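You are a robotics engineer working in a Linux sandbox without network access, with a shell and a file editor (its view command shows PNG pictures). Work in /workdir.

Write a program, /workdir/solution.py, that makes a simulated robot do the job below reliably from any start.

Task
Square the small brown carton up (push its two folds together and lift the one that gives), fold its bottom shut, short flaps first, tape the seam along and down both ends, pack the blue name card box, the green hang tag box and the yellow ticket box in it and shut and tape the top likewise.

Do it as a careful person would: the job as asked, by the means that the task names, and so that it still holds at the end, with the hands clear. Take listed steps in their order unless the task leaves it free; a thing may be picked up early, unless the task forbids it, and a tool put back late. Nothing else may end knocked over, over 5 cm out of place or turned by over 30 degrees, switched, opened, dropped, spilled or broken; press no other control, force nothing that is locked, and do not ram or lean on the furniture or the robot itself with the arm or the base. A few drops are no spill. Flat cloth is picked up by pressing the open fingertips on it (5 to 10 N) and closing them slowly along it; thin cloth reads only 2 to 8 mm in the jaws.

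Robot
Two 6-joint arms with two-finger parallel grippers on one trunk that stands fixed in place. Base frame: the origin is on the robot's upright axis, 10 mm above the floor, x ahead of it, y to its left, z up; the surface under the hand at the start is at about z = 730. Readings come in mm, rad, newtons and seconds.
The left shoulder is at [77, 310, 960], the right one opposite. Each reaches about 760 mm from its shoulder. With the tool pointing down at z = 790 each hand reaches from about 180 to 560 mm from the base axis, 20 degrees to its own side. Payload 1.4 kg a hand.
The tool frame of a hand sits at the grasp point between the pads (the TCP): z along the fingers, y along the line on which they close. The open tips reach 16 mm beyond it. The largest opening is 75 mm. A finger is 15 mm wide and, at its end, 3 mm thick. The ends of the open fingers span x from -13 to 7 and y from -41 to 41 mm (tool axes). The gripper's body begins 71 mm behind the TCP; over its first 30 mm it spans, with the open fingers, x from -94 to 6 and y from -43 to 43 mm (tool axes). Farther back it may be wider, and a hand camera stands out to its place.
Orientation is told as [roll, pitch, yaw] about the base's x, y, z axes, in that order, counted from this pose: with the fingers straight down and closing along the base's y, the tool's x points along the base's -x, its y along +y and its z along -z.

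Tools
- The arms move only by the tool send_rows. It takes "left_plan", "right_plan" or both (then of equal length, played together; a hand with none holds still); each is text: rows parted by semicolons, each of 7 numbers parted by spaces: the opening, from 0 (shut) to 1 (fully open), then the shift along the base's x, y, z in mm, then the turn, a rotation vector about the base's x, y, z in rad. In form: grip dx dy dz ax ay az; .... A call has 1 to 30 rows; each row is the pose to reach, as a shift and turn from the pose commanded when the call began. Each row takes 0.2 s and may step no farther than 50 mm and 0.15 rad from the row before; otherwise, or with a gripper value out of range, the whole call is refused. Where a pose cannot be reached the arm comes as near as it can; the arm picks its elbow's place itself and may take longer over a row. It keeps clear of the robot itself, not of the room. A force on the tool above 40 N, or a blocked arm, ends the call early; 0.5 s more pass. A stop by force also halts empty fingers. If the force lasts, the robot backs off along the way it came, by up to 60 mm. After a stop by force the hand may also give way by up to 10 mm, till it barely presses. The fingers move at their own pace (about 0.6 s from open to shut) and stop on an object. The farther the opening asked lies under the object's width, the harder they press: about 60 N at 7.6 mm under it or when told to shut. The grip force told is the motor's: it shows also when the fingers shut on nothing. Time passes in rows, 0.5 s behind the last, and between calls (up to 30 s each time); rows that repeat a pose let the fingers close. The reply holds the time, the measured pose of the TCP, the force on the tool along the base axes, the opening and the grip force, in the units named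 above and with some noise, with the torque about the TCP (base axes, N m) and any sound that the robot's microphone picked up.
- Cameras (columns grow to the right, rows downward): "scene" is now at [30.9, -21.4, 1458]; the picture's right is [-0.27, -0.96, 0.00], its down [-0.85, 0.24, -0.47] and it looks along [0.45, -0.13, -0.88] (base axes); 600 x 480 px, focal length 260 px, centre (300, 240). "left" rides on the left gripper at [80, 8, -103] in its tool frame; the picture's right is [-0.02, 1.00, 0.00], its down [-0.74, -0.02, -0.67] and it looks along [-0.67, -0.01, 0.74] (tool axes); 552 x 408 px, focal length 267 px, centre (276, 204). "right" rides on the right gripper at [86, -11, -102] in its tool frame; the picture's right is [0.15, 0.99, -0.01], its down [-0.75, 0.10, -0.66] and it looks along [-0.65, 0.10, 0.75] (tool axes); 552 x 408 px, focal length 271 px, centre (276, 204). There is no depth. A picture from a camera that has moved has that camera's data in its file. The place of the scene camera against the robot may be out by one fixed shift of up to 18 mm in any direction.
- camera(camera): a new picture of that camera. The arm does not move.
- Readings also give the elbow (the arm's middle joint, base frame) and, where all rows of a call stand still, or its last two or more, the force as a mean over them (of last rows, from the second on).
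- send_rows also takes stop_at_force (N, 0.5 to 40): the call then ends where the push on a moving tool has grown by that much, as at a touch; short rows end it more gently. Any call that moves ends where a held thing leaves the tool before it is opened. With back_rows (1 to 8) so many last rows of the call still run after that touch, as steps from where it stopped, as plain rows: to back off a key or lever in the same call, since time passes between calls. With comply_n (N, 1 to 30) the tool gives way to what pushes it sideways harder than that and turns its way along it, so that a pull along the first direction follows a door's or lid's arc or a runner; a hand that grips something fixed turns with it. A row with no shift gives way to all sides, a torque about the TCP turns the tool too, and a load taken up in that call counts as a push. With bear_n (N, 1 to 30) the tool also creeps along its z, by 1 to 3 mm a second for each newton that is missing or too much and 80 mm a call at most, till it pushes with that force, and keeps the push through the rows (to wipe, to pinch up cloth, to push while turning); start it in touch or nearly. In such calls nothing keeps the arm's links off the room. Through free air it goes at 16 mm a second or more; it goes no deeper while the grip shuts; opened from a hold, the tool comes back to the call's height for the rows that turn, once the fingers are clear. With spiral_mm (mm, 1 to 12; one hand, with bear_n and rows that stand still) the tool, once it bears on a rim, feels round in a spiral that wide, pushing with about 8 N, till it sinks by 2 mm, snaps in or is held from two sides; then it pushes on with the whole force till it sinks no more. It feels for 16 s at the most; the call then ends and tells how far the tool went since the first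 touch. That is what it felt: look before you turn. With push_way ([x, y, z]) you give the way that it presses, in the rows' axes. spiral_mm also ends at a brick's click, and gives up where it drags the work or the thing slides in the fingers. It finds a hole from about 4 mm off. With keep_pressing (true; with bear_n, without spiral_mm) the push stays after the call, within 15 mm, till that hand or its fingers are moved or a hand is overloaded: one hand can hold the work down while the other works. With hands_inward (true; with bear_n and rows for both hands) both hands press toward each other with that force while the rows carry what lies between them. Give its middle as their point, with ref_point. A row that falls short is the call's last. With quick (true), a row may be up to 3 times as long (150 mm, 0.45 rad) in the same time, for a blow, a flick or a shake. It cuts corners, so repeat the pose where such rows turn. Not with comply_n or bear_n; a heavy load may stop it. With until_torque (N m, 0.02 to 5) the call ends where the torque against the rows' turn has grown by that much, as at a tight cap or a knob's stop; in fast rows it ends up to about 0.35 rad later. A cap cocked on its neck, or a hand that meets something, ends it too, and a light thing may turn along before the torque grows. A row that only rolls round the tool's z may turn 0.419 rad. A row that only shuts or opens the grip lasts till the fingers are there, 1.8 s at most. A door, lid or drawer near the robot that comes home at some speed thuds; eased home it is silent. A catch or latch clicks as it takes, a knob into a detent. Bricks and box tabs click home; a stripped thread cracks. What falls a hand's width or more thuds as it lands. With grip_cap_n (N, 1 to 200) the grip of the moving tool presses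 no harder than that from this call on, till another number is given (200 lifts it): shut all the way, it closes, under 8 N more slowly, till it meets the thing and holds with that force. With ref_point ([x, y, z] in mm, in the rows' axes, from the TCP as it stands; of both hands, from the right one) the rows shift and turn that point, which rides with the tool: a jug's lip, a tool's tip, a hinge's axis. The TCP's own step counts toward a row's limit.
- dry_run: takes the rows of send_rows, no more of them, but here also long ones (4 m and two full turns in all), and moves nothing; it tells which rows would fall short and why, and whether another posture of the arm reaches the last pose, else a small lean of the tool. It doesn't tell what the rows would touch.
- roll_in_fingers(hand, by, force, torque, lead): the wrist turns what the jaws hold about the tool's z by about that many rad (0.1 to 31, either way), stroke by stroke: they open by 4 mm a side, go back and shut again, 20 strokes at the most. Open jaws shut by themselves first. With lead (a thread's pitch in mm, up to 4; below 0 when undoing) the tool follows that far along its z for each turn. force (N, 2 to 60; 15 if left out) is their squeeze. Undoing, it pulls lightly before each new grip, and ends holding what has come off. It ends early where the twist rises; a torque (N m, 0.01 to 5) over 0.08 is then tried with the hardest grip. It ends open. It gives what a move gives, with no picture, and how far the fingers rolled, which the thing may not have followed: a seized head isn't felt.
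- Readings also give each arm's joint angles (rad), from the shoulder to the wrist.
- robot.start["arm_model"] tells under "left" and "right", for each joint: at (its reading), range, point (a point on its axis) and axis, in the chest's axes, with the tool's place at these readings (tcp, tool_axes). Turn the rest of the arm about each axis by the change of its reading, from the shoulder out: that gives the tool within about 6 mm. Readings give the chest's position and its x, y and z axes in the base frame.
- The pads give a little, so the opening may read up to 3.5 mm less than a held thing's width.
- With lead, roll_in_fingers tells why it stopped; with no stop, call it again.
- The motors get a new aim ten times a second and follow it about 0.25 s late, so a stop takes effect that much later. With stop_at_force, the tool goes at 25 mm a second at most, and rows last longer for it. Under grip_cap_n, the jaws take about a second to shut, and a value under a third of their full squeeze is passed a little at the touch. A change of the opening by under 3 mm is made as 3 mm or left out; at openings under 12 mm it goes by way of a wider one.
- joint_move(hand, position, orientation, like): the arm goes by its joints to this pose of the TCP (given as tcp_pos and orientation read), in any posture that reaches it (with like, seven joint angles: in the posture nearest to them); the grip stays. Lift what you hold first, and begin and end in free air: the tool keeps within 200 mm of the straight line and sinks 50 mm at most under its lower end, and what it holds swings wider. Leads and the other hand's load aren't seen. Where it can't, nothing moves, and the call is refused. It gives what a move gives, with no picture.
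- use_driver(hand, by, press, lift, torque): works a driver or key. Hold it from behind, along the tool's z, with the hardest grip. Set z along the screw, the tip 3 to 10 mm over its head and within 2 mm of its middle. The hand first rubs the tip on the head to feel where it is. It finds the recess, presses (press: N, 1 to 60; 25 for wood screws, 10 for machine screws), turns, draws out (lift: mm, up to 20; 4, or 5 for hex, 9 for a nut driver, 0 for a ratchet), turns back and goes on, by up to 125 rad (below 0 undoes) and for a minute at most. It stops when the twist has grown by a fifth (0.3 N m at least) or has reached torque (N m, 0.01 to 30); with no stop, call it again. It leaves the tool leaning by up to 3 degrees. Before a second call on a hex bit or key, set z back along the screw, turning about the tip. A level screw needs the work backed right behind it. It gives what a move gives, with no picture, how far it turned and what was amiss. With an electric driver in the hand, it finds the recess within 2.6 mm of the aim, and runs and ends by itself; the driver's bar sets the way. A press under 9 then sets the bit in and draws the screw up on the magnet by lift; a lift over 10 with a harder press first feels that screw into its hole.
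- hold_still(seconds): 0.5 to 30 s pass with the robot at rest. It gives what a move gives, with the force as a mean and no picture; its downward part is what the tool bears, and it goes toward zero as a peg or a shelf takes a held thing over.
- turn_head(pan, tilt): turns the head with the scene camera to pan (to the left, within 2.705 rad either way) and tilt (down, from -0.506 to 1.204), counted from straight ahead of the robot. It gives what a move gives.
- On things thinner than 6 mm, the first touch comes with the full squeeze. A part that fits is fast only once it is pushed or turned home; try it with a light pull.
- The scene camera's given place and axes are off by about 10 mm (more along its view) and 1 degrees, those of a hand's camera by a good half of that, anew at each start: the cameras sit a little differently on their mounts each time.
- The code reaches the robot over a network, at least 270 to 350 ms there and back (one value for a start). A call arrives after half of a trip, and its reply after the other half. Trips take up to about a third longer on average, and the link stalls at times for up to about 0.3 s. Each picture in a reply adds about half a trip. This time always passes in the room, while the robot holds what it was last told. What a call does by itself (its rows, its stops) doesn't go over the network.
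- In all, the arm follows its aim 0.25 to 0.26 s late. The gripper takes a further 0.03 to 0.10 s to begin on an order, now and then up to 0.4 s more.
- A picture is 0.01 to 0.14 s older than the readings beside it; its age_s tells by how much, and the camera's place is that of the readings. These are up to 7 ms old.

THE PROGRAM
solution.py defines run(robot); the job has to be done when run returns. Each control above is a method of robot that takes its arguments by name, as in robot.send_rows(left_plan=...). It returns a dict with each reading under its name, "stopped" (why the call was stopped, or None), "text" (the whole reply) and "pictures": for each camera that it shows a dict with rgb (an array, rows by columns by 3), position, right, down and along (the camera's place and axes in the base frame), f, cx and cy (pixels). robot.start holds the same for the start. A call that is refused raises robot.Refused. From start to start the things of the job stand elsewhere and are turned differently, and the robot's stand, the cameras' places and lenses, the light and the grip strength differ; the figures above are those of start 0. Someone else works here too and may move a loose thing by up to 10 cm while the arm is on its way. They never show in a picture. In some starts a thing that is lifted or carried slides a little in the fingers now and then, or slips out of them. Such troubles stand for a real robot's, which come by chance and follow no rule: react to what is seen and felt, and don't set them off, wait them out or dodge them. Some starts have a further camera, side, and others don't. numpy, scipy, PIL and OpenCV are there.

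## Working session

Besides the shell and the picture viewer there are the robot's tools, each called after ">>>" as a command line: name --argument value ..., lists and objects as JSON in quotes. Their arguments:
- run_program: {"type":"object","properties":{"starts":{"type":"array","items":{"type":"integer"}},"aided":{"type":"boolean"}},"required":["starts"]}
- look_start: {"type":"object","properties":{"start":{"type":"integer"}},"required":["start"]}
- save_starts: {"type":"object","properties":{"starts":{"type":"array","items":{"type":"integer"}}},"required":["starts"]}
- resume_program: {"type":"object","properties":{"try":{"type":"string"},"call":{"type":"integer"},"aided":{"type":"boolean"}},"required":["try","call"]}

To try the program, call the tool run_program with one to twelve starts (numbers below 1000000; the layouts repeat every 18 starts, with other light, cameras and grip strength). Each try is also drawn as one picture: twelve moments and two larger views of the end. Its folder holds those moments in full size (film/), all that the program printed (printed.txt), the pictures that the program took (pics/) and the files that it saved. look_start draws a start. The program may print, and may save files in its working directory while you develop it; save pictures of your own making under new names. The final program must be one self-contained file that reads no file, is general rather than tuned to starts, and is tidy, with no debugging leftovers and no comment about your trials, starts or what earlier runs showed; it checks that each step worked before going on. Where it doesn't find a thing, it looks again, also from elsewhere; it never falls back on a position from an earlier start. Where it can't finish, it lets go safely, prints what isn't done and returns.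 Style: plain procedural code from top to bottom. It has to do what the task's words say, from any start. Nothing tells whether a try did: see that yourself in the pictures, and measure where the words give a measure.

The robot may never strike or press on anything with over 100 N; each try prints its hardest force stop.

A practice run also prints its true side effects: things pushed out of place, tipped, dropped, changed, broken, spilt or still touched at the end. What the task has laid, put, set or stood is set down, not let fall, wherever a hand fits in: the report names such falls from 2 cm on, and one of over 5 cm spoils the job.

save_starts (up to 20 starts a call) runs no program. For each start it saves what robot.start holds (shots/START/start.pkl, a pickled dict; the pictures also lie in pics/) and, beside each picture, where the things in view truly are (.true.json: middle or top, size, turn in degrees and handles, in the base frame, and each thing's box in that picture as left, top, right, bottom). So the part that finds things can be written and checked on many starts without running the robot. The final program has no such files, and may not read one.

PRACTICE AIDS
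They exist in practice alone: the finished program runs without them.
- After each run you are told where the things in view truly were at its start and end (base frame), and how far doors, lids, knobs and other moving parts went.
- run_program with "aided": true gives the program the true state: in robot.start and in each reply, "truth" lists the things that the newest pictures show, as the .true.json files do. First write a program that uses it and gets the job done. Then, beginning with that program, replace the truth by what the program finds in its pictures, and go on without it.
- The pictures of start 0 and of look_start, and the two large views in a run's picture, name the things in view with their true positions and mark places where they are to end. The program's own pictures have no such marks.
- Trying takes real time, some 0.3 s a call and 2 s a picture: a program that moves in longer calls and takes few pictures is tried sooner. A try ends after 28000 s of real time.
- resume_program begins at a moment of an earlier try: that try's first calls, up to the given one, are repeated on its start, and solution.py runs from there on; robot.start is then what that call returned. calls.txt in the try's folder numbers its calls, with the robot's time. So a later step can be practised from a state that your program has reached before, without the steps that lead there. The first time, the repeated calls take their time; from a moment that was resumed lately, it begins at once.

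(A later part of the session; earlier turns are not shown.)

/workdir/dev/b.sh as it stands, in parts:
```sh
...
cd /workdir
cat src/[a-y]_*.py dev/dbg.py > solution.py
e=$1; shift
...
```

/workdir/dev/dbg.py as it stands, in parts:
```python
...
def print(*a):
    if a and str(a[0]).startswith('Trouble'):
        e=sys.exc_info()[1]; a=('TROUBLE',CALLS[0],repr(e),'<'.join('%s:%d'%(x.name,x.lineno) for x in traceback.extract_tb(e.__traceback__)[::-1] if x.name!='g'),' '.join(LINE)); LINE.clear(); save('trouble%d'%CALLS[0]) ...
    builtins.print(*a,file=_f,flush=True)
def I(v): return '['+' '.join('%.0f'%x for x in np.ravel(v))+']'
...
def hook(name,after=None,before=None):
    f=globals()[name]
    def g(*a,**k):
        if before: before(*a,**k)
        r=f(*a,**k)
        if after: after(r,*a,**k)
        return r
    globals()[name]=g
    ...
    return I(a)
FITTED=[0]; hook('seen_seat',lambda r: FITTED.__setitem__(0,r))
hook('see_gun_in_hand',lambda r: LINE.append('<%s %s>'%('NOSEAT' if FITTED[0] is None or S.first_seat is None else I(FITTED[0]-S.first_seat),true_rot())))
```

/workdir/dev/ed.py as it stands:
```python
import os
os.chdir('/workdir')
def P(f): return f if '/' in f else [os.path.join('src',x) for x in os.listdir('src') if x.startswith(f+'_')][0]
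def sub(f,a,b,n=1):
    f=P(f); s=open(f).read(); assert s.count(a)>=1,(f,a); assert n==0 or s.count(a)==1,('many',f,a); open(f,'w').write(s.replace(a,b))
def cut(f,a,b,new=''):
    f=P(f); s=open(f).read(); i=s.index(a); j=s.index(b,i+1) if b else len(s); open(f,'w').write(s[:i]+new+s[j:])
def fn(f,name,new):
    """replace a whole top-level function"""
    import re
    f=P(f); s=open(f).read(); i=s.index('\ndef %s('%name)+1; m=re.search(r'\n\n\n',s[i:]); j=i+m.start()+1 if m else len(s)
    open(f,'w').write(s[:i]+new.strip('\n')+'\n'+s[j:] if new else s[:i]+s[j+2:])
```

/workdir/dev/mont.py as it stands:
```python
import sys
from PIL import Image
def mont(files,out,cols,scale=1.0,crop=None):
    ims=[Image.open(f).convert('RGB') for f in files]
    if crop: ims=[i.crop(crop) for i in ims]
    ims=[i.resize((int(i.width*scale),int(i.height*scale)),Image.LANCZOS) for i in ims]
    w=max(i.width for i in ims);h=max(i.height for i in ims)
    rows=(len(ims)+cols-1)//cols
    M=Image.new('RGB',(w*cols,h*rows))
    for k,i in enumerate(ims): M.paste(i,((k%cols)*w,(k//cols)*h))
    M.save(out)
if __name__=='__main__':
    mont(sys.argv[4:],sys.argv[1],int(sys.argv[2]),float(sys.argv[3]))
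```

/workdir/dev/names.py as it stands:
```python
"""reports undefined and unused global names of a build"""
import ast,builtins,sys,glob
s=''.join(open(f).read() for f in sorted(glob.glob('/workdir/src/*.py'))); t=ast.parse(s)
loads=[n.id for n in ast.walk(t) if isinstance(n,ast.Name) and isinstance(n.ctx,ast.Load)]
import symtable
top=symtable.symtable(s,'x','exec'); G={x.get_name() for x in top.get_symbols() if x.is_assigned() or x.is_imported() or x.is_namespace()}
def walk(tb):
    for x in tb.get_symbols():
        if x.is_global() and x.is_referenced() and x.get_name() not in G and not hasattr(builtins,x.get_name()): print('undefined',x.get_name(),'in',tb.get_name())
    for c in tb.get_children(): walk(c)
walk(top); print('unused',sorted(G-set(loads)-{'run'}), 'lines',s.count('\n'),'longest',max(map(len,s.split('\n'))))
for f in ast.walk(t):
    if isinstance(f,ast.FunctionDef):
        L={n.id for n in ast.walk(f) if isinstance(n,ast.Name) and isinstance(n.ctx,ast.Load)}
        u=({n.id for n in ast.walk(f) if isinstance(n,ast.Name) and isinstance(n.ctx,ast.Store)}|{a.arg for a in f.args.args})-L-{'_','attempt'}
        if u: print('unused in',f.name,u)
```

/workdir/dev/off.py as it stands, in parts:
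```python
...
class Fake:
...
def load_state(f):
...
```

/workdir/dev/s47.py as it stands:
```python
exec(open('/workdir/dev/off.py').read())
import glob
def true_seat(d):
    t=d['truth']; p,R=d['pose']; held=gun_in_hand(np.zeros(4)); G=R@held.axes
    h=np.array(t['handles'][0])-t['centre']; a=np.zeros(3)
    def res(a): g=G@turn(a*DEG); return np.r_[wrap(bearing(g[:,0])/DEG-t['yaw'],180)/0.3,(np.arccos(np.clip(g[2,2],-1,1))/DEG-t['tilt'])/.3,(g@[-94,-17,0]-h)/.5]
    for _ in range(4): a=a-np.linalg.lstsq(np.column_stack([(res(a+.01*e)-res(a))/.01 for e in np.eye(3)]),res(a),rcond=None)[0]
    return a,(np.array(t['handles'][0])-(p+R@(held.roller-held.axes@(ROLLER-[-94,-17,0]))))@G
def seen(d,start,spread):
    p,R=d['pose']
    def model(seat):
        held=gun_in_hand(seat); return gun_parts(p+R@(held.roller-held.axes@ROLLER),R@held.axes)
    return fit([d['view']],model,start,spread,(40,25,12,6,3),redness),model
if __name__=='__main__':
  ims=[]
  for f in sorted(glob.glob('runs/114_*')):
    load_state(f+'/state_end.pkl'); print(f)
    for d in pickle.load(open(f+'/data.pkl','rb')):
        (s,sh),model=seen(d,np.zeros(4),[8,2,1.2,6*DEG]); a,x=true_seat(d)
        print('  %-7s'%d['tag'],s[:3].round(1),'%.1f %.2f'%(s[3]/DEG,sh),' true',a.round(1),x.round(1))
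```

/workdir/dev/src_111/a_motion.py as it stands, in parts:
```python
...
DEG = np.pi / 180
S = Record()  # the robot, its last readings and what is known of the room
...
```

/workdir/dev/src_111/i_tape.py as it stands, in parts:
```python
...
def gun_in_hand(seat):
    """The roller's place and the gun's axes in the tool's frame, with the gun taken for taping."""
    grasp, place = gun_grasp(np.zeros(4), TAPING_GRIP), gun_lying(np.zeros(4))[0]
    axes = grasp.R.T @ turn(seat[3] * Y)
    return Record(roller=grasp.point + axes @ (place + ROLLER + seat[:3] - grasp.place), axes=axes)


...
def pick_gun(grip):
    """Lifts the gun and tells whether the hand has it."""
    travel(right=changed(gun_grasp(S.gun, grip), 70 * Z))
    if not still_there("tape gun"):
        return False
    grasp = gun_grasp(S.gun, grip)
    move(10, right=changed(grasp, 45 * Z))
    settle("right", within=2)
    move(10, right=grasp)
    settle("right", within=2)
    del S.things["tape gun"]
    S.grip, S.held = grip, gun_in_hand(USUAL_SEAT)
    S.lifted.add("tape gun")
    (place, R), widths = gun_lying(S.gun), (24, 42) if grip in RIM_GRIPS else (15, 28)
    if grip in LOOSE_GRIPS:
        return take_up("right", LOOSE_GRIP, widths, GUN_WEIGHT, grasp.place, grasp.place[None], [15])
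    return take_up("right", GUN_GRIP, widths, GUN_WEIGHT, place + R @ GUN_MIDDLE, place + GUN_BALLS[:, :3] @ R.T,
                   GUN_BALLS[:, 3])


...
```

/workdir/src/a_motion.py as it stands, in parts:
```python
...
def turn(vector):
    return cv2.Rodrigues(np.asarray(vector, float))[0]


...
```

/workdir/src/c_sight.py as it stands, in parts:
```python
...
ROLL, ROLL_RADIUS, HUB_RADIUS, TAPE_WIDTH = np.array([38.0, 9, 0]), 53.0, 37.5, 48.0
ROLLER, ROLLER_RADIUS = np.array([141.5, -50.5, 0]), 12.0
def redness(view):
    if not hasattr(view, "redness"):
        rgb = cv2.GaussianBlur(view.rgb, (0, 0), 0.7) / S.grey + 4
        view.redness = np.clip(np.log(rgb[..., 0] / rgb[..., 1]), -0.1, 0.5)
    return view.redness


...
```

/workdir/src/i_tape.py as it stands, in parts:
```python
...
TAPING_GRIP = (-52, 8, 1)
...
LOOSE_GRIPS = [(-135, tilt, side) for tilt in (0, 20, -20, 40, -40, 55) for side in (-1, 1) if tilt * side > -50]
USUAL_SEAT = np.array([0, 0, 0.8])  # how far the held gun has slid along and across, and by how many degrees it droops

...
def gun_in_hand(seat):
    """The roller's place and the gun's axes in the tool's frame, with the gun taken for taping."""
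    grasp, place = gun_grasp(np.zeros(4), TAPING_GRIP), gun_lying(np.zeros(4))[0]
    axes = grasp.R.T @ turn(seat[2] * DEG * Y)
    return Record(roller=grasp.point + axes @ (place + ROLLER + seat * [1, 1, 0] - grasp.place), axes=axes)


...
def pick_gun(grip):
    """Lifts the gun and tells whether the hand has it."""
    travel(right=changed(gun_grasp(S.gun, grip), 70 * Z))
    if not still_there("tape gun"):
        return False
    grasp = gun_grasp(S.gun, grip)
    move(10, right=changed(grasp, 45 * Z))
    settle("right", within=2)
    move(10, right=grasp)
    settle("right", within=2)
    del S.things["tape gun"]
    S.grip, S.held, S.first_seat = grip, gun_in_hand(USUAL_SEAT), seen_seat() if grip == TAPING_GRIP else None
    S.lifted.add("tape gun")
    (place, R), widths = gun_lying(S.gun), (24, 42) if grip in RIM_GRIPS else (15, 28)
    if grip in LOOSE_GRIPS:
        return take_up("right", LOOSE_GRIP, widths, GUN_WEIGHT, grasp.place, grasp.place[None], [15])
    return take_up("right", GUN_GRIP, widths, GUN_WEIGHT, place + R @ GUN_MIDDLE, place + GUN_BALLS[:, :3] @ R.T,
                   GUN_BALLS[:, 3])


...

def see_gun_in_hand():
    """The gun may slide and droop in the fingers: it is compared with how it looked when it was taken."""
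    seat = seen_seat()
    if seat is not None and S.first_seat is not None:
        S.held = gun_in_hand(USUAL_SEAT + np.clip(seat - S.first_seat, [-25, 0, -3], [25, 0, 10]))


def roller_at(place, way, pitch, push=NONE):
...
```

View /workdir/dev/m1.png

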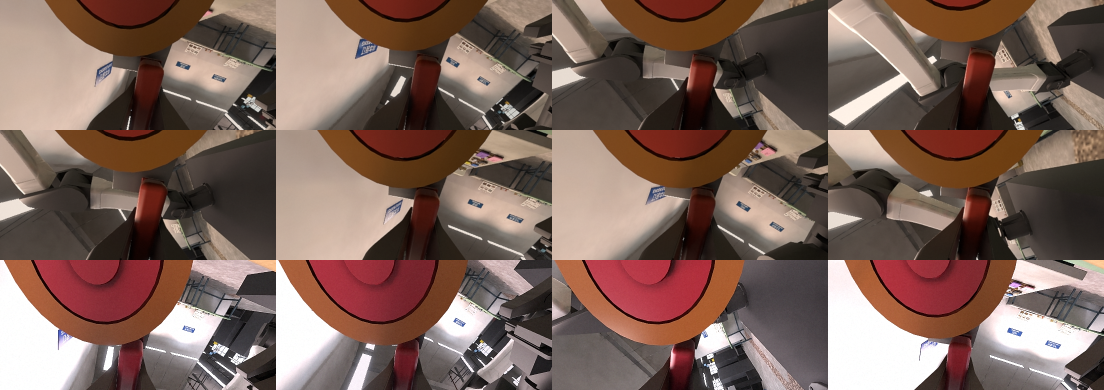

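```bash
cd /workdir; python3 - <<'P'
exec(open('/workdir/dev/ed.py').read())
fn('i','seen_seat','''
def seen_seat(expected):
    """How the gun seems to sit in the fingers, going by the dark gap between the roll and its hub."""
    view, (p, R) = look("right"), true_pose("right")
    lines = ndimage.label(ndimage.black_tophat(np.log(cv2.GaussianBlur(view.rgb[..., 0], (0, 0), 0.8) + 8), 17) > 0.45)[0]
    sizes = np.bincount(lines.ravel(), ((cv2.blur(redness(view), (15, 15)) > 0.15) & np.isin(lines, lines[0])).ravel())
    pixels = np.argwhere(lines == 1 + np.argmax(np.r_[sizes[1:], 300]))[:, None, ::-1] + [[0, 0], [1, 0], [0, 1]]
    eye, rays = (view.place - p) @ R, np.insert((pixels - view.centre) / view.f, 2, 1, axis=2) @ view.axes.T @ R

    def misses(seat):
        held = gun_in_hand(seat)
        start, ways = (eye - held.roller) @ held.axes + ROLLER - ROLL - TAPE_WIDTH / 2 * Z, rays @ held.axes
        radius, to_right, below = np.linalg.norm(start - ways * start[2] / ways[..., 2:], axis=2).T
        return np.r_[(radius - HUB_RADIUS) / np.hypot(to_right - radius, below - radius), 0.7 * (seat - expected)]

    if len(pixels) > 500:
        found = optimize.least_squares(misses, expected, loss="soft_l1", f_scale=5)
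        return found.x if found.fun.std() < 3.5 else None
''')
fn('i','see_gun_in_hand','''
def see_gun_in_hand():
    """The gun may slide and droop in the fingers: it is compared with how it looked when it was taken."""
    seat = None if S.first_seat is None else seen_seat(S.first_seat)
    if seat is not None:
        S.held = gun_in_hand(USUAL_SEAT + np.clip(seat - S.first_seat, [-25, 0, -5, -3], [25, 0, 5, 10]))
''')
sub('i','USUAL_SEAT = np.array([0, 0, 0.8])  # how far the held gun has slid along and across, and by how many degrees it droops','USUAL_SEAT = np.array([0, 0, 0, 0.8])  # how far the held gun has slid along its axes, and by how many degrees it droops')
sub('i','turn(seat[2] * DEG * Y)','turn(seat[3] * DEG * Y)')
sub('i','ROLLER + seat * [1, 1, 0] - grasp.place','ROLLER + seat[:3] - grasp.place')
sub('i','S.grip, S.held, S.first_seat = grip, gun_in_hand(USUAL_SEAT), seen_seat() if grip == TAPING_GRIP else None','S.grip, S.held = grip, gun_in_hand(USUAL_SEAT)\n    S.first_seat = seen_seat(USUAL_SEAT) if grip == TAPING_GRIP else None')
P
cat > dev/s51.py <<'P'
__name__='x'
exec(open('/workdir/dev/s47.py').read())
import re
_look,_tp=look,true_pose
def F(s): return 'None' if s is None else 'x%.1f z%.1f d%.1f'%(s[0],s[2],s[3])
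for f in sorted(glob.glob('runs/114_*')):
    load_state(f+'/state_end.pkl'); o=[]
    for d in pickle.load(open(f+'/data.pkl','rb')):
        look=lambda n:d['view']; true_pose=lambda h:d['pose']
        if d['tag']=='open': s0=seen_seat(USUAL_SEAT); print('\n',f[-3:],'ref',F(s0),end=': ')
        elif d['tag']!='shut': print(F(seen_seat(s0)-s0),'(%.1f)|'%true_seat(d)[0][1],end=' ')
        look,true_pose=_look,_tp
print()
for f in sorted(glob.glob('runs/112_*')):
    load_state(f+'/state_held7.pkl'); o=[]; t=open(f+'/out.txt').read()
    tr=[float(b)+float(e.split()[1]) for a,b,c,e in re.findall(r'<\[([^\]]*)\] (\S+) (\S+) \[([^\]]*)\]>',t)]
    J=[j for j in map(load_pic,sorted(glob.glob(f+'/pics/*_right.png'))) if j['along'][2]>0.1]
    S.robot=Fake({'pictures':{'right':J[0 if f[-3:]=='146' else 9 if f[-3:]=='151' else -1]}}); s0=seen_seat(USUAL_SEAT)
    for j,t in zip(J,tr):
        S.robot=Fake({'pictures':{'right':j}}); o.append(F(seen_seat(s0)-s0)+' (%.1f)|'%t)
    print(f[-3:],'ref',F(s0),*(o[:5] if f[-3:] in ('144','151') else o[:5:2]))
P
python3 dev/s51.py
```

```text
 127 ref x1.3 z-4.0 d0.4: x0.4 z1.7 d-0.2 (0.0)| x0.5 z1.4 d-0.3 (0.9)| x0.5 z1.7 d-0.2 (0.7)| x3.9 z1.8 d0.0 (1.2)| 
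 127 ref x1.8 z-3.6 d0.3: x0.2 z0.6 d0.2 (0.3)| x0.3 z-0.1 d-0.1 (0.8)| x6.7 z0.8 d1.3 (1.7)| x6.7 z0.6 d1.2 (2.3)| 
 135 ref x1.7 z0.1 d0.8: x0.3 z0.0 d-0.2 (-0.2)| x0.5 z-0.6 d-0.5 (0.5)| x0.5 z-0.8 d-0.7 (0.4)| x0.5 z-0.4 d-0.4 (1.0)| 
 135 ref x1.5 z-1.6 d0.9: x0.1 z1.9 d-0.2 (-0.4)| x0.1 z2.1 d0.0 (0.6)| x0.1 z1.9 d-0.1 (0.6)| x0.2 z2.0 d-0.1 (1.1)| 
 147 ref x1.8 z-2.1 d0.6: x0.3 z-0.7 d-1.1 (0.3)| x0.3 z-1.5 d-1.2 (-0.1)| x0.3 z-0.9 d-1.0 (-0.4)| x0.3 z-0.8 d-1.0 (0.3)| 
 147 ref x0.6 z-2.8 d-0.4: x0.5 z-0.4 d-1.2 (0.3)| x0.7 z-1.8 d-1.9 (-0.0)| x0.6 z-1.0 d-1.4 (-0.3)| x0.5 z-0.5 d-1.1 (0.5)| 
 148 ref x1.4 z-0.3 d0.2: x0.3 z0.6 d-0.1 (0.1)| x0.5 z0.2 d-0.4 (0.6)| x0.5 z0.3 d-0.3 (0.4)| x0.4 z0.5 d-0.2 (0.6)| 
 148 ref x0.9 z1.3 d0.4: x0.1 z1.5 d0.3 (0.1)| x2.7 z1.6 d1.7 (1.9)| x2.7 z1.7 d1.8 (2.3)| x10.0 z1.6 d3.3 (4.5)| 
 151 ref x2.4 z2.2 d0.0: x0.3 z0.8 d-0.3 (-0.1)| x0.4 z0.6 d-0.2 (0.5)| x0.4 z0.4 d-0.3 (0.4)| x0.4 z0.7 d-0.2 (1.1)| 
 151 ref x2.2 z0.0 d-0.3: x0.4 z2.6 d-0.2 (0.1)| x0.6 z2.2 d-0.4 (0.5)| x0.5 z2.4 d-0.2 (0.5)| x0.4 z2.9 d0.1 (1.1)| 
144 ref x2.1 z-1.9 d0.7 x1.0 z-1.2 d0.4 (4.3)| x4.6 z-0.4 d0.6 (4.1)| x4.6 z-0.4 d0.3 (4.2)| x10.6 z2.7 d-0.7 (4.1)| x10.4 z2.9 d-0.7 (3.6)|
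145 ref x0.7 z-0.4 d0.9 x0.6 z-1.0 d-0.1 (0.9)| x0.6 z-1.4 d-0.3 (1.0)| x0.0 z-0.3 d-0.2 (1.4)|
146 ref x1.0 z-1.3 d-0.3 x0.0 z-0.1 d-0.1 (-0.3)| x0.1 z0.2 d-0.1 (-0.1)| x2.1 z-2.7 d4.0 (4.1)|
147 ref x2.6 z1.5 d-0.6 x-0.8 z-4.2 d0.4 (0.2)| x-0.9 z-3.1 d0.8 (0.8)| x0.1 z-0.8 d-0.5 (-0.2)|
148 ref x1.5 z2.1 d0.2 x-0.5 z-2.4 d-0.1 (0.6)| x-0.5 z-2.5 d-0.1 (0.7)| x-0.0 z-0.1 d0.0 (1.0)|
149 ref x2.8 z-0.6 d-0.5 x-0.9 z-0.2 d0.3 (1.0)| x-0.7 z-0.1 d0.2 (1.7)| x-0.0 z-0.5 d0.2 (0.6)|
150 ref x1.3 z-1.6 d0.8 x0.5 z-1.8 d-0.3 (0.5)| x0.4 z-1.5 d-0.1 (0.7)| x0.1 z-0.8 d-0.5 (1.2)|
151 ref x2.3 z2.0 d-0.6 x0.5 z-0.4 d4.7 (5.9)| x0.6 z-0.7 d4.5 (5.9)| x4.1 z0.4 d4.8 (5.7)| x4.1 z0.3 d4.7 (6.6)| x4.8 z-0.1 d4.1 (5.2)|
152 ref x1.4 z0.2 d0.4 x0.5 z-2.1 d0.8 (0.7)| x0.6 z-2.0 d0.9 (0.5)| x-0.1 z-0.1 d0.0 (0.8)|
153 ref x2.5 z1.4 d0.3 x-0.8 z-1.5 d-0.2 (1.3)| x-0.9 z-1.2 d-0.1 (1.2)| x-0.1 z-0.3 d-0.2 (0.6)|
154 ref x0.7 z-3.6 d0.0 x-1.0 z-0.5 d0.4 (1.1)| x-0.8 z-0.8 d0.3 (1.2)| x-0.0 z-0.1 d0.0 (0.4)|
155 ref x1.7 z-0.9 d-0.0 x0.4 z-0.2 d-0.4 (0.3)| x0.3 z0.1 d-0.2 (0.5)| x0.0 z-0.6 d-0.3 (0.7)|
```

```bash
cd /workdir; python3 - <<'P'
exec(open('/workdir/dev/ed.py').read())
fn('i','seen_seat','')
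fn('i','see_gun_in_hand','''
def see_gun_in_hand():
    """The gun may slide and droop in the fingers. The dark gap between its roll and its hub tells how it sits now."""
    view, (p, R) = look("right"), true_pose("right")
    lines = ndimage.label(ndimage.black_tophat(np.log(cv2.GaussianBlur(view.rgb[..., 0], (0, 0), 0.8) + 8), 17) > 0.45)[0]
    sizes = np.bincount(lines.ravel(), ((cv2.blur(redness(view), (15, 15)) > 0.15) & np.isin(lines, lines[0])).ravel())
    pixels = np.argwhere(lines == 1 + np.argmax(np.r_[sizes[1:], 300]))[:, None, ::-1] + [[0, 0], [1, 0], [0, 1]]
    eye, rays = (view.place - p) @ R, np.insert((pixels - view.centre) / view.f, 2, 1, axis=2) @ view.axes.T @ R

    def misses(seat):
        held = gun_in_hand(seat)
        start, ways = (eye - held.roller) @ held.axes + ROLLER - ROLL - TAPE_WIDTH / 2 * Z, rays @ held.axes
        radius, to_right, below = np.linalg.norm(start - ways * start[2] / ways[..., 2:], axis=2).T
        return np.r_[(radius - HUB_RADIUS) / np.hypot(to_right - radius, below - radius), 0.7 * seat]

    if len(pixels) > 500:
        seat = optimize.least_squares(misses, np.zeros(4), loss="soft_l1", f_scale=5)
        if seat.fun.std() < 3.5:
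            S.held = gun_in_hand(USUAL_SEAT + np.clip(seat.x, [-25, 0, -5, -3], [25, 0, 5, 10]))
''')
sub('i','\n    S.first_seat = seen_seat(USUAL_SEAT) if grip == TAPING_GRIP else None','')
sub('dev/dbg.py',"FITTED=[0]; hook('seen_seat',lambda r: FITTED.__setitem__(0,r))","FITTED=[0]; hook('gun_in_hand',lambda r,s: FITTED.__setitem__(0,(r,s)))")
sub('dev/dbg.py',"'NOSEAT' if FITTED[0] is None or S.first_seat is None else I(FITTED[0]-S.first_seat)","I(FITTED[0][1]) if FITTED[0][0] is S.held else 'NOSEAT'")
P
python3 dev/names.py; cat src/f_square.py; for s in 151 146 150 152; do echo == $s; sed -n '/STEP 3/,/STEP 4/p' runs/112_start$s/out.txt | cut -c1-200; done
```

```text
unused [] lines 2603 longest 136

# ---------------------------------------------------------------- squaring the carton up

def leaning(inward, tilt, pitch=0):
    """Fingers that close along a level direction and lean that way by tilt, and away from the robot by pitch."""
    ahead = cross(Z, inward) * np.sign(-inward[1])
    down = np.sin(pitch * DEG) * ahead - np.cos(pitch * DEG) * Z
    return tool_axes(np.sin(tilt * DEG) * inward + np.cos(tilt * DEG) * down, -ahead)


def floor_area(place, yaw, x0, x1, y0, y1):
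    R = turn(yaw * Z)
    return block(np.r_[place[:2], S.table + 30] + R @ [(x0 + x1) / 2, (y0 + y1) / 2, 0], R, [x1 - x0, y1 - y0, 60])


def rim(solid):
    """Points round a solid's foot."""
    loop = corners(solid)[[0, 2, 6, 4, 0]] + 10 * Z
    return np.vstack([np.linspace(a, b, 10) for a, b in zip(loop, loop[1:])])


def room_round(solid):
    points = rim(solid)
    return min(distances(points, part).min() for part in S.things["leaflet"] + S.things["tape gun"])


def choose_work_place():
    """Where the carton is to stand: on the table, facing the robot, in reach of both arms and clear of all else."""
    def cost(place):
        yaw = bearing(place) - np.pi / 2
        room = [inland(rim(floor_area(place, yaw, -115, 115, -75, 75))).min() - 25, inland(place) - 100,
                room_round(floor_area(place, yaw, -115, 255, -116, 116)) - 30,
                room_round(floor_area(place, yaw, 250, 340, -30, 100)) - 15]
        return np.linalg.norm((place - [420, -70, 0]) * [1, 0.6, 0]) - 5 * np.minimum(room, 0).sum()

    place = min((np.array([x, y, 0.0]) for x in range(380, 531, 10) for y in range(-120, 41, 10)), key=cost)
    S.work = Record(place=place, yaw=bearing(place) - np.pi / 2)


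def sliding_way(carton):
    """The flat carton's poses on its way to the work place."""
    end = S.work.place + WIDTH / 2 * heading(S.work.yaw)
    swing = wrap(S.work.yaw - carton.yaw)
    shifts = sorted((np.array([x, y, 0.0]) for x in range(-120, 61, 15) for y in range(-60, 151, 15)), key=np.linalg.norm)
    way = []
    for part in np.linspace(0, 1, 2 + int(abs(swing) / (12 * DEG)))[1:-1]:
        place, yaw = carton.place + part * (end - carton.place), carton.yaw + part * swing
        free = (shift for shift in shifts if room_round(floor_area(place + shift, yaw, -182, 182, -116, 116)) > 25)
        way.append((place + next(free, NONE), yaw))
    return way + [(end, carton.yaw + swing)]


def make_room():
    choose_work_place()
    S.folding = Record(place=np.array([418.0, 20, 0]), yaw=-np.pi / 2)
    S.taping = [choose_taping_place(height) for height in SEAM_HEIGHT]
    lasting = [floor_area(spot.place, 0, -135, 135, -135, 140) for spot in (S.folding, *S.taping)]
    S.zone = [*lasting, floor_area(S.work.place, S.work.yaw, -275, 300, -140, 140),
              *(floor_area(place, yaw, -195, 195, -130, 130) for place, yaw in sliding_way(S.carton))]
    clear_boxes()
    S.zone = lasting


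def slide_flat_carton():
    """Slides the flat carton to the work place under two fingertips."""
    for attempt in range(9):
        carton = locate_carton([S.carton])
        way = [(carton.place, carton.yaw)] + sliding_way(carton)[:5]
        if len(way) == 2 and np.linalg.norm(way[1][0] - carton.place) < 18 and abs(way[1][1] - carton.yaw) < 6 * DEG:
            return
        swing = way[-1][1] - carton.yaw
        paths = {}
        for hand in HANDS:
            spots = np.array([place + (S.table + 9) * Z - SIDE[hand] * 92 * heading(S.work.yaw + yaw - carton.yaw - swing / 2)
                              for place, yaw in way])
            drags = [NONE] + [3 * unit(step + 1e-6) for step in np.diff(spots, axis=0)]
            paths[hand] = easiest(hand, ([aim(spot, leaning(SIDE[hand] * heading(S.work.yaw), 20, pitch), push=drag - 5 * Z)
                                          for spot, drag in zip(spots, drags)] for pitch in (0, 15, -15, 30, 45)), "carton")
        travel(**{hand: changed(path[0], 50 * Z, push=NONE) for hand, path in paths.items()})
        check_carton()
        move(10, **{hand: [changed(path[0], push=NONE), path[0]] for hand, path in paths.items()})
        move(7, **{hand: path[1:] for hand, path in paths.items()})
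        move(12, **{hand: [changed(path[-1], up * Z, push=NONE) for up in (0, 50)] for hand, path in paths.items()})
    raise Failed("the flat carton does not slide to the work place")


def fold_gives(carton, hinge, angle):
    """Tells whether the carton has opened as its fold was lifted by this angle, or has only tilted up as a whole."""
    view, u = look("scene"), heading(carton.yaw)
    opened = carton_with(carton, shear=angle, place=hinge - (LENGTH - WIDTH * np.cos(angle)) / 2 * u)
    tilted = carton_with(opened, shear=FLAT, stance=turn(-angle * WIDTH / (LENGTH + WIDTH) * Y) @ LYING)
    return refit_carton([view], opened, leeway(0.03))[1] > refit_carton([view], tilted)[1]


def raise_fold(carton, height, most):
    """The left fingertips stop the left fold; the right ones push the other toward it, lift it and take it over."""
    u, start = heading(carton.yaw), carton.shear / DEG
    hinge = carton.place + (LENGTH - WIDTH * np.cos(carton.shear)) / 2 * u + S.table * Z
    lower_finger = TIP + [0, -12, 0]

    def fold(angle):
        return hinge + (WIDTH + 1) * (np.cos(angle * DEG) * u + np.sin(angle * DEG) * Z) + (height - 5) * Z

    def pusher(angle, pitch):
        return aim(fold(angle), leaning(-u, np.interp(angle, [0, 45, 90, 130], [38, 48, 42, 36]), pitch), 24,
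                   point=lower_finger)

    pitch = max((0, 8, 16, 24), key=lambda p: min(0.15, reach_margin("right", [pusher(a, p) for a in (0, 45, 90, 135)])))
    stop = easiest("left", ([aim(hinge - (LENGTH + 14) * u, leaning(u, 38, p))] for p in (0, 8, 16, 24)), "carton")[0]
    ready = changed(pusher(start, pitch), 16 * u)
    travel(left=changed(stop, 40 * Z - 10 * u), right=changed(ready, 35 * Z + 10 * u))
    check_carton()
    move(8, left=changed(stop, 8 * Z), right=changed(ready, 4 * Z))
    settle(*HANDS, within=2)
    move(4, left=[changed(stop, -2 * Z), changed(stop, -2 * Z, push=-8 * Z)])
    stop = changed(stop, place=where("left"))
    if start < 5:
        down = changed(ready, -(height + 2) * Z)
        move(4, right=[down, changed(down, push=-3 * Z)])
        hinge[2] = where("right", lower_finger)[2]
        ready = changed(pusher(start, pitch), 16 * u)
    move(4, right=ready)
    settle("right", within=1.2)
    hinge += u * ((stop.place - hinge) @ u + LENGTH + 4)
    move(3, right=changed(pusher(start, pitch), -8 * u))

    def squeeze(angle, force, down=0):
        line = unit(fold(angle) - stop.place)
        return changed(stop, push=force * line * [1, 1, 0] - 8 * Z), changed(pusher(angle, pitch), push=-force * line - down * Z)

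    def go(*stages):
        left, right = zip(*(squeeze(*stage) for stage in stages))
        return move(5, left=list(left), right=list(right))

    def arc(*angles):
        return go(*((angle, min(most, np.interp(angle, [6, 12, 25, 40, 55, 70, 85], [25, 21, 15, 10, 7, 5, 4])),
                     np.interp(angle, [60, 85], [0, 5])) for angle in angles))

    def on_both_folds(angle):
        return np.linalg.norm(fold(angle) - stop.place) - np.linalg.norm(where("right", lower_finger) - where("left")) < 24

    begun = start >= 5 or (go((2, 8), (4.5, 16), (6, most - 2), (7.5, most)) and on_both_folds(7.5) and arc(10, 15, 19)
                           and on_both_folds(19) and fold_gives(carton, hinge, 19 * DEG))
    if begun and arc(*(angle for angle in (19, 25, 40, 55, 70, 85) if angle > min(start, 80))):
        move(10, left=[stop, changed(stop, 15 * Z - 20 * u), changed(stop, 120 * Z - 120 * u)])
        move(7, right=[squeeze(a, 1, 6)[1] for a in range(95, 136, 10)])
        move(7, right=[squeeze(a, 0, down)[1] for a, down in ((115, 3), (100, 1), (88, 0))]
             + [changed(pusher(88, pitch), 40 * u + 30 * Z)])
    else:
        wide = aim(where("right", lower_finger), S.arm["right"].goal.R, 64, point=TIP - 32 * Y)
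        clear = ready.place + 25 * u + 8 * Z
        move(8, left=[stop, stop], right=[wide, changed(wide, place=clear)])
        back_off(*HANDS)
    return hinge - LENGTH / 2 * u


def square_up():
    for height, most in ((6.5, 25), (8.5, 22), (5, 25), (7.5, 20), (10, 26), (6, 23)):
        carton = S.carton
        front = raise_fold(carton, height, most) * [1, 1, 0]
        guesses = [carton_with(carton, shear=shear, place=front + WIDTH / 2 * np.cos(shear) * heading(carton.yaw))
                   for shear in np.array([88, 2, 20, 40, 60, 110]) * DEG]
        keep_carton(guesses[0])
        shear = locate_carton(guesses, shear=0.2).shear / DEG
        if 74 < shear < 110:
            return
        if shear < 10:
            slide_flat_carton()
    raise Failed("the carton does not stay square")
== 151
STEP 3 squaring the carton up call 119 t 320.8 cpu 42
RAISE_FOLD 119
SEE 140 LYING [348 -129] yaw -96 sh 42 0.47  | sh=2
RAISE_FOLD 140
SEE 158 LYING [348 -129] yaw -96 sh 43 0.37  | sh=2
RAISE_FOLD 158
SEE 173 LYING [405 -151] yaw -97 sh 5 0.72  | sh=2
SEE 174 LYING [406 -151] yaw -97 sh 5 0.73  | sh=2
RAISE_FOLD 174
SEE 193 LYING [421 -102] yaw -97 sh 83 0.67  | sh=83
STEP 4 standing it bottom up call 193 t 535.6 cpu 50
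== 146
STEP 3 squaring the carton up call 102 t 272.9 cpu 40
RAISE_FOLD 102
SEE 121 LYING [385 -149] yaw -99 sh 2 0.76  | C[400 -77 735] y-99 t0 sh=2
SEE 122 LYING [385 -149] yaw -99 sh 2 0.71  | C[400 -77 735] y-99 t0 sh=2
SEE 131 LYING [391 -129] yaw -98 sh 2 0.73  | C[405 -57 735] y-98 t0 sh=2
RAISE_FOLD 131
GIVES 145 True 0.67 0.38 span 348.6 z [-2 53] C[409 -46 735] y-99 t0 sh=20
SEE 153 LYING [402 -77] yaw -98 sh 81 0.61  | C[406 -65 735] y-98 t0 sh=81
STEP 4 standing it bottom up call 153 t 410.4 cpu 44
== 150
STEP 3 squaring the carton up call 101 t 271.1 cpu 38
RAISE_FOLD 101
GIVES 116 False 0.46 0.70 span 349.0 z [1 47] C[421 -62 757] y-100 t6 sh=2
SEE 121 LYING [408 -137] yaw -101 sh 2 0.67  | C[421 -65 744] y-100 t0 sh=2
SEE 122 LYING [407 -137] yaw -101 sh 2 0.80  | C[421 -65 744] y-100 t0 sh=2
RAISE_FOLD 122
GIVES 138 True 0.76 0.33 span 343.1 z [1 56] C[424 -52 744] y-101 t0 sh=22
SEE 146 LYING [419 -85] yaw -100 sh 80 0.61  | C[420 -72 744] y-100 t0
STEP 4 standing it bottom up call 146 t 385.5 cpu 43
== 152
STEP 3 squaring the carton up call 93 t 253.4 cpu 39
RAISE_FOLD 93
SEE 114 LYING [393 -144] yaw -100 sh 2 0.80  | C[405 -77 740] y-100 t0 sh=2
SEE 115 LYING [393 -144] yaw -100 sh 2 0.80  | C[405 -77 740] y-100 t0 sh=2
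RAISE_FOLD 115
GIVES 131 True 0.74 0.36 span 346.8 z [-0 53] C[408 -66 740] y-100 t0 sh=21
SEE 139 LYING [404 -94] yaw -100 sh 82 0.66  | C[404 -87 740] y-100 t0 sh=82
STEP 4 standing it bottom up call 139 t 373.3 cpu 43
```

```bash
cd /workdir; python3 dev/mont.py dev/m1.png 4 1 runs/112_start151/see_{119,140,158,173}_c.png; sed -n '/^def leeway/,/^def inspect_carton/p' src/*.py | head -90; for d in runs/107_* runs/112_* runs/100_*; do sed -n '/STEP 3/,/STEP 4/p' $d/out.txt | awk -v d=${d##*_start} '/RAISE_FOLD/{s=s" |"} /GIVES/{s=s" "substr($3,1,1)} /TROUBLE/{s=s" X"} END{printf "%s:%s;  ", d, s}'; done
```

```text
def leeway(shear=0.0, flaps=0.0):
    """How far the carton's values may have changed."""
    return np.r_[15, 15, 0.1, shear, np.broadcast_to(flaps, (2, 4)).ravel()]


def refit_carton(views, carton, spread=leeway(), radii=(5, 3, 2)):
    values, share = fit(views, lambda v: panels(carton_from(carton, v)), carton_values(carton), spread, radii)
    return carton_from(carton, values), share


def drawn_to_card(view, carton, spread):
    """The carton changed so that its silhouette covers most brown card and least else, and how well it does."""
    picture = colours(cv2.GaussianBlur(view.rgb, (0, 0), 0.8))
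    card = (2.0 * (is_card(picture) | is_tape(picture)) - 1).astype(np.float32)
    for reach in (70, 15):
        shape = silhouette(view, panels(carton))
        x, y, w, h = cv2.boundingRect(shape.astype(np.uint8))
        window = np.pad(card, reach, constant_values=-1)[y:y + h + 2 * reach, x:x + w + 2 * reach]
        best = cv2.minMaxLoc(cv2.matchTemplate(window, shape[y:y + h, x:x + w], cv2.TM_CCORR))[3]
        middle = np.mean([solid.middle for solid in panels(carton)], 0)
        slope = project(view, middle + [X, Y]) - project(view, middle)
        carton = carton_with(carton, place=carton.place + np.r_[np.linalg.solve(slope.T, np.array(best) - reach), 0])
    values, score = carton_values(carton), np.vdot(silhouette(view, panels(carton)), card)
    for size in (2, 1, 1, 1, 0.5, 0.5, 0.5, 0.25, 0.25, 0.25):
        for step in np.diag(size * spread)[spread > 0]:
            for trial in (values + step, values - step):
                covered = np.vdot(silhouette(view, panels(carton_from(carton, trial))), card)
                if covered > score:
                    values, score = trial, covered
    return carton_from(carton, values), score


def tape_mismatch(view, carton):
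    """At how many of the carton's pixels there is tape where none should be, or none where it should."""
    strips = [strip for end in carton.taped for strip in tape_strips(carton, end)
              if strip.R[:, 1] @ (view.place - strip.middle) < 0]
    seen = is_tape(colours(cv2.GaussianBlur(view.rgb, (0, 0), 0.8)))
    return np.vdot(silhouette(view, panels(carton)), np.abs(silhouette(view, strips) - seen))


def shading_fit(view, carton):
    """Each panel is lit about evenly. Gives the share of the light and dark on the carton that its panels explain."""
    solids = panels(carton)
    rows, columns = np.nonzero(ndimage.binary_erosion(silhouette(view, solids)))
    rays = np.c_[(np.c_[columns, rows] - view.centre) / view.f, np.ones(len(rows))] @ view.axes.T
    depths = [(solid.middle - view.place) @ solid.R[:, 1] / (rays @ solid.R[:, 1]) for solid in solids]
    nearest = np.argmin([depth + 1000 * np.maximum(distances(view.place + depth[:, None] * rays, solid) - 2, 0)
                         for solid, depth in zip(solids, depths)], 0)
    light = np.log(view.rgb[rows, columns, 0] + 10)
    means = np.bincount(nearest, light) / np.maximum(np.bincount(nearest), 1)
    return 1 - np.sqrt(np.sum((light - means[nearest]) ** 2) / (len(light) * np.var(light) + 1e-6)) if len(light) else 0


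def slot_darkness(views, carton):
    """How dark the slots between the upper layer's flaps are, where this turn of the flat carton has them."""
    along = heading(carton.yaw)
    rows = np.array([[carton.place + (S.table + 12) * Z + x * along + y * cross(Z, along) for x in np.arange(-56, -23, 2)]
                     for y in (-105, -90, -75, -60, 60, 75, 90, 105)])
    dips = []
    for view in views:
        light = sample(view.rgb[..., 0], project(view, rows))[in_sight(view, rows).all(1)]
        dips += list(1 - light.min(1) / np.median(light, 1))
    return np.median(dips) if dips else 0


def right_way_round(views, carton):
    return max((carton, carton_with(carton, yaw=wrap(carton.yaw + np.pi))), key=lambda c: slot_darkness(views, c))


def between_fingertips(views, camera):
    """The middle between the open fingertips' near corners, in the camera's axes."""
    eye = Record(place=camera.place, axes=camera.axes, f=views[0].f, centre=views[0].centre)
    light = np.percentile([view.rgb.max(2) for view in views], 65, axis=0)
    steps = np.arange(-30, 30.1, 0.25)
    rays = []
    for side in (-1, 1):
        tip, root = project(eye, TIP_CORNER + [[0, 38.3 * side, 0], [0, 40.3 * side, -20]])
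        along = unit(tip - root)
        grid = tip + steps[:, None, None] * along + steps[:, None] * along[::-1] * [-1, 1]
        window = sample(light, grid)
        parts = ndimage.label(window < np.percentile(window, [4, 60]).mean())[0]
        cells = np.argwhere(parts == 1 + np.bincount(parts[:8].ravel(), minlength=2)[1:].argmax())
        end = cells[:, 0].max()
        pixel = grid[end, int(round(cells[cells[:, 0] > end - 10, 1].mean()))]
        rays.append(np.r_[(pixel - eye.centre) / eye.f, 1])
    depths = np.linalg.lstsq(np.c_[-rays[0], rays[1]], 76.6 * camera.axes[1], rcond=None)[0]
    return depths @ rays / 2


def calibrate(views, carton):
127: | | | T;  129: | | | | F | | F X | | T;  131: | | T;  133: | T;  134: | T;  135: | T;  136: | | T | | | | X | |;  137: | T;  138:;  139: | | T;  141: | | T;  142: | T;  144: | T;  145: | T;  146: | | T;  147: | T;  148: | T;  149: | T;  150: | F | T;  151: | | | |;  152: | | T;  153: | T;  154: | T;  155: | T;  101: | T;  102: | T;  103: | | | T;  104: | T;  105: | | T;  106: | F | T;  107: | T;  90: | T;  95: | | T;  96: | T;  97: | T;  99: | T;  
```

View /workdir/dev/m1.png

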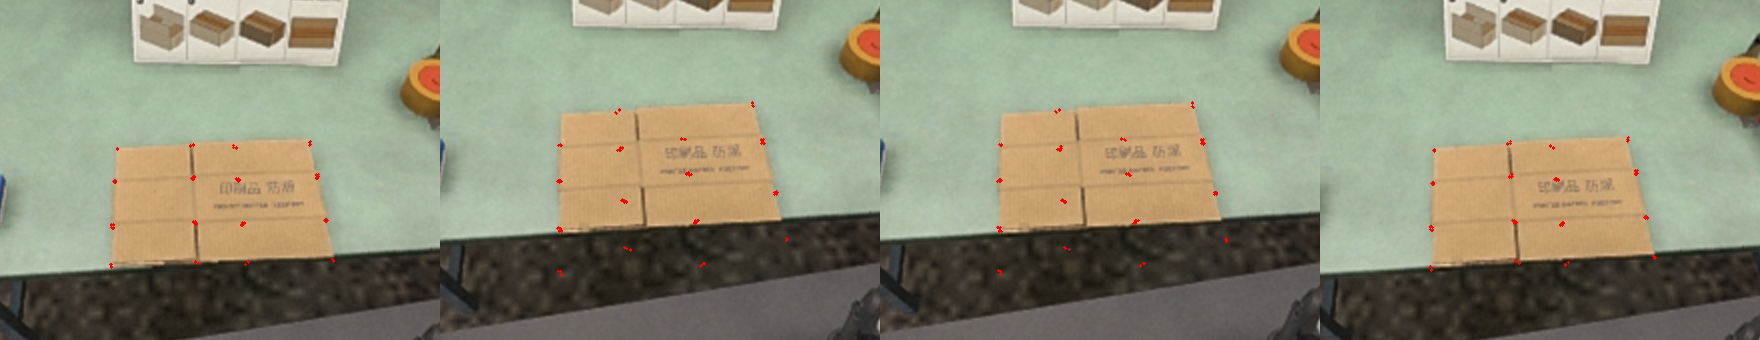

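```bash
cd /workdir; sed -n '/^def is_card/,/^def [a-hj-z]/p' src/c_sight.py; sed -n '/^def is_card/,/^def [a-hj-z]/p' dev/src_106/c_sight.py; cat src/d_survey.py
```

```text
def is_card(top):
    return top.seen & (top.red > 0.02) & (top.red < 0.33) & (top.blue < 0.3 * top.red - 0.19) & (top.blue > -0.6)


def is_tape(top):
    return top.seen & (top.red > 0.23) & (top.red < 0.57) & (top.blue < 0.6 * top.red - 0.68)


def find_table(view):
def is_card(top):
    return top.seen & (top.red > 0.02) & (top.red < 0.33) & (top.blue < -0.18) & (top.blue > -0.6)


def is_tape(top):
    return top.seen & (top.red > 0.26) & (top.red < 0.55) & (top.blue < -0.52)


def find_table(view):

# ---------------------------------------------------------------- looking round

def expect_room():
    """Till they are seen, the arms keep clear of where the table and its leaflet may be."""
    S.table, S.lifted, S.doubted = 740.0, set(), NONE
    S.things = {"leaflet": [block([720, -200, 870], np.eye(3), [200, 900, 270])]}


def turn_head(pan=-0.15):
    S.now = S.robot.turn_head(pan=pan, tilt=1.05)


def look_aside(pan):
    turn_head(pan)
    view = look("scene")
    turn_head()
    return view


def survey():
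    """Finds the table and the flat carton, and calibrates arms and cameras on the carton."""
    park(*HANDS)
    turn_head()
    views = [look("scene")]
    find_table(views[0])
    carton = find_flat_carton(views[0]) or find_flat_carton(look_aside(0.3)) or find_flat_carton(look_aside(-0.6))
    if not carton:
        raise Failed("the flat carton is not found")
    carton = right_way_round(views, refit_carton(views, carton, radii=(8, 5, 3, 2))[0])
    keep_carton(carton)
    for hand in HANDS:
        for goal in viewpoints(hand, carton.place + S.table * Z, 7):
            travel(**{hand: goal})
            views.append(look(hand))
        park(hand)
    check_carton()
    if calibrate(views, carton) < 0.25:
        raise Failed("the cameras do not agree")
    match_colours(views)
    for hand in HANDS:
        S.arm[hand].goal = aim(where(hand), true_pose(hand)[1], OPEN)
    find_table(look("scene"))
    look_round("tape gun", *BOX_COLOURS)
    look_over("tape gun")
    S.gun_yaw = S.gun[2]
    park("right")


def keep_gun(values):
    S.gun = values
    place, R = gun_lying(values)
    S.things["tape gun"] = [gun_parts(place, R)[0], block(place + R @ [25, 9, 0], R, [130, 106, 58]),
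                            block(place + R @ [115, -32, 0], R, [80, 64, 58])]


def measure(view, name, rough):
    """Fits a box or the gun to the view, notes where it is, and tells whether it is there."""
    near, is_box = view.name in HANDS, name in BOX_COLOURS
    values, share, least = None, -1, 0.3
    if is_box and (near or name in S.lifted):
        least = 0.5 * near  # from afar, a box that may have fallen askew is known by its colour alone
    if rough is not None:
        values, share = (refit_box if is_box else refit_gun)([view], rough, search_radii(view))
    if share < least and near and is_box:
        values, share = fit_tumbled_box(view, name)
    if share < least or np.linalg.norm(values[:2] - S.carton.place[:2]) < 90:
        return False
    if not is_box:
        keep_gun(values)
    elif not near or in_sight(view, corners(box_at(values)), 0).mean() > 0.6:
        S.things[name] = [box_at(values)]
    else:
        return False
    return True


def find_roughly(view, name):
    return spot_box(view, name) if name in BOX_COLOURS else spot_gun(view)


def note(view, name):
    return measure(view, name, find_roughly(view, name))


def hand_for(name):
    return "left" if name in BOX_COLOURS else "right"


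def views_from_near(name, place, count):
    """Pictures of a place from a hand's camera: steep and close ones, if the arms get there."""
    first, target = hand_for(name), np.r_[place[:2], S.table + 20]
    close = (200, 260) if name in BOX_COLOURS else (250, 310)
    for (ranges, slope), hand in product(((close, 52), ((230, 290, 350), 35)), (first, other(first))):
        goals = viewpoints(hand, target, count, ranges, slope * DEG, obstacles(name, *BOX_COLOURS)[1:])
        for goal in goals[::-SIDE[hand]]:
            park(other(hand))
            travel(**{hand: goal})
            yield look(hand)
        if goals:
            return


def note_from_near(name, place):
    return place is not None and any(note(view, name) for view in views_from_near(name, place, 3))


def search(name):
    """Looks for a thing with the head turned to either side, then with a hand's camera."""
    if any(note(look_aside(pan), name) for pan in (0.4, -0.7)):
        return
    for x, y in ((240, 160), (330, 420), (560, 380), (580, 120), (560, -100), (330, -100)):
        for view in views_from_near(name, [x, y * SIDE[hand_for(name)]], 1):
            if note(view, name) or note_from_near(name, find_roughly(view, name)):
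                return
    raise Failed(f"the {name} is not found")


def look_round(*names):
    park(*HANDS)
    view = look("scene")
    for name in [name for name in names if not note(view, name)]:
        search(name)


def look_over(name):
    """Measures a box or the gun from nearby, with a hand's camera. Tells whether that worked."""
    if name in S.things and note_from_near(name, S.things[name][0].middle):
        return True
    look_round(name)
    return note_from_near(name, S.things[name][0].middle)


def still_there(name):
    """Measures a box or the gun once more from the hand over it, and tells whether it lies about as it did.

    This view can be a poor one. A place that it doubted before has since been borne out from elsewhere."""
    known = S.things[name][0]
    rough = np.r_[known.middle[:2], bearing(known.R[:, 0])] if name in BOX_COLOURS else S.gun
    if not measure(look(hand_for(name)), name, rough):
        doubted, S.doubted = S.doubted, known.middle
        return np.linalg.norm(doubted - known.middle) < 10
    now = S.things[name][0]
    return (np.linalg.norm(now.middle - known.middle) < 20 and abs(now.half[2] - known.half[2]) < 6
            and abs(now.R[:, 0] @ known.R[:, 1]) < 0.1)


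def likeliest_carton(view, guesses, spread):
    """The best fit from these guesses, and the share of its outline that is seen. The first one's stance is expected."""
    def merit(found):
        carton, share, covered = found
        expected = np.allclose(carton.stance, guesses[0].stance)
        return (2 + share + 2 * shading_fit(view, carton) + 0.15 * expected) * (covered - 2 * tape_mismatch(view, carton))

    rough = [drawn_to_card(view, carton, spread) for guess in guesses for carton in turned(guess, 0, -25, 25)]
    return max(((*refit_carton([view], carton, spread), covered) for carton, covered in rough), key=merit)[:2]


def turned(carton, *degrees):
    return [carton_with(carton, yaw=carton.yaw + change * DEG) for change in degrees]


def other_stances(carton):
    """How else the squared carton may stand. It gets top up only by being tipped over after taping."""
    tipped = bool(carton.taped) and carton.stance[2, 2] < 0.5
    stances = (LYING, ON_END, BOTTOM_UP, TOP_UP)[:3 + tipped] if carton.shear > 0.5 else ()
    return [guess for stance in stances if not np.allclose(stance, carton.stance)
            for guess in turned(carton_with(carton, stance=stance), 0, 90, 180, 270)]


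def locate_carton(guesses, **freedom):
    """With the arms out of the way, finds which of the guesses the carton is like, and where it is.

    If it is like none, the head turns and looks for it in any turn and on any face."""
    park(*HANDS)
    carton, share = likeliest_carton(look("scene"), guesses, leeway(**freedom))
    for pan in (0.15, -0.45):
        if share < 0.35:
            anyhow = turned(guesses[0], 0, -60, 60) + other_stances(guesses[0])
            carton, share = max((carton, share), likeliest_carton(look_aside(pan), anyhow, leeway(**freedom)),
                                key=lambda found: found[1])
    if share < 0.3:
        raise Failed("the carton is not found")
    keep_carton(carton)
    return carton


def check_carton():
    """Before the hands come down on the carton, it has to be still in its place."""
    carton, share = refit_carton([look("scene")], S.carton, leeway(shear=0.05))
    if share < 0.12 or np.linalg.norm(carton.place - S.carton.place) > 15:
        raise Failed("the carton has been moved")


def inspect_carton(hand):
    """Measures the carton more closely, with a hand's camera."""
    views = []
    for goal in viewpoints(hand, S.carton.place + (S.table + 100) * Z, 3, (270, 320), 50 * DEG):
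        travel(**{hand: goal})
        views.append(look(hand))
    keep_carton(refit_carton(views, S.carton, leeway(0.05, 0.03), (10, 6, 4, 3, 2))[0])
    return views
```

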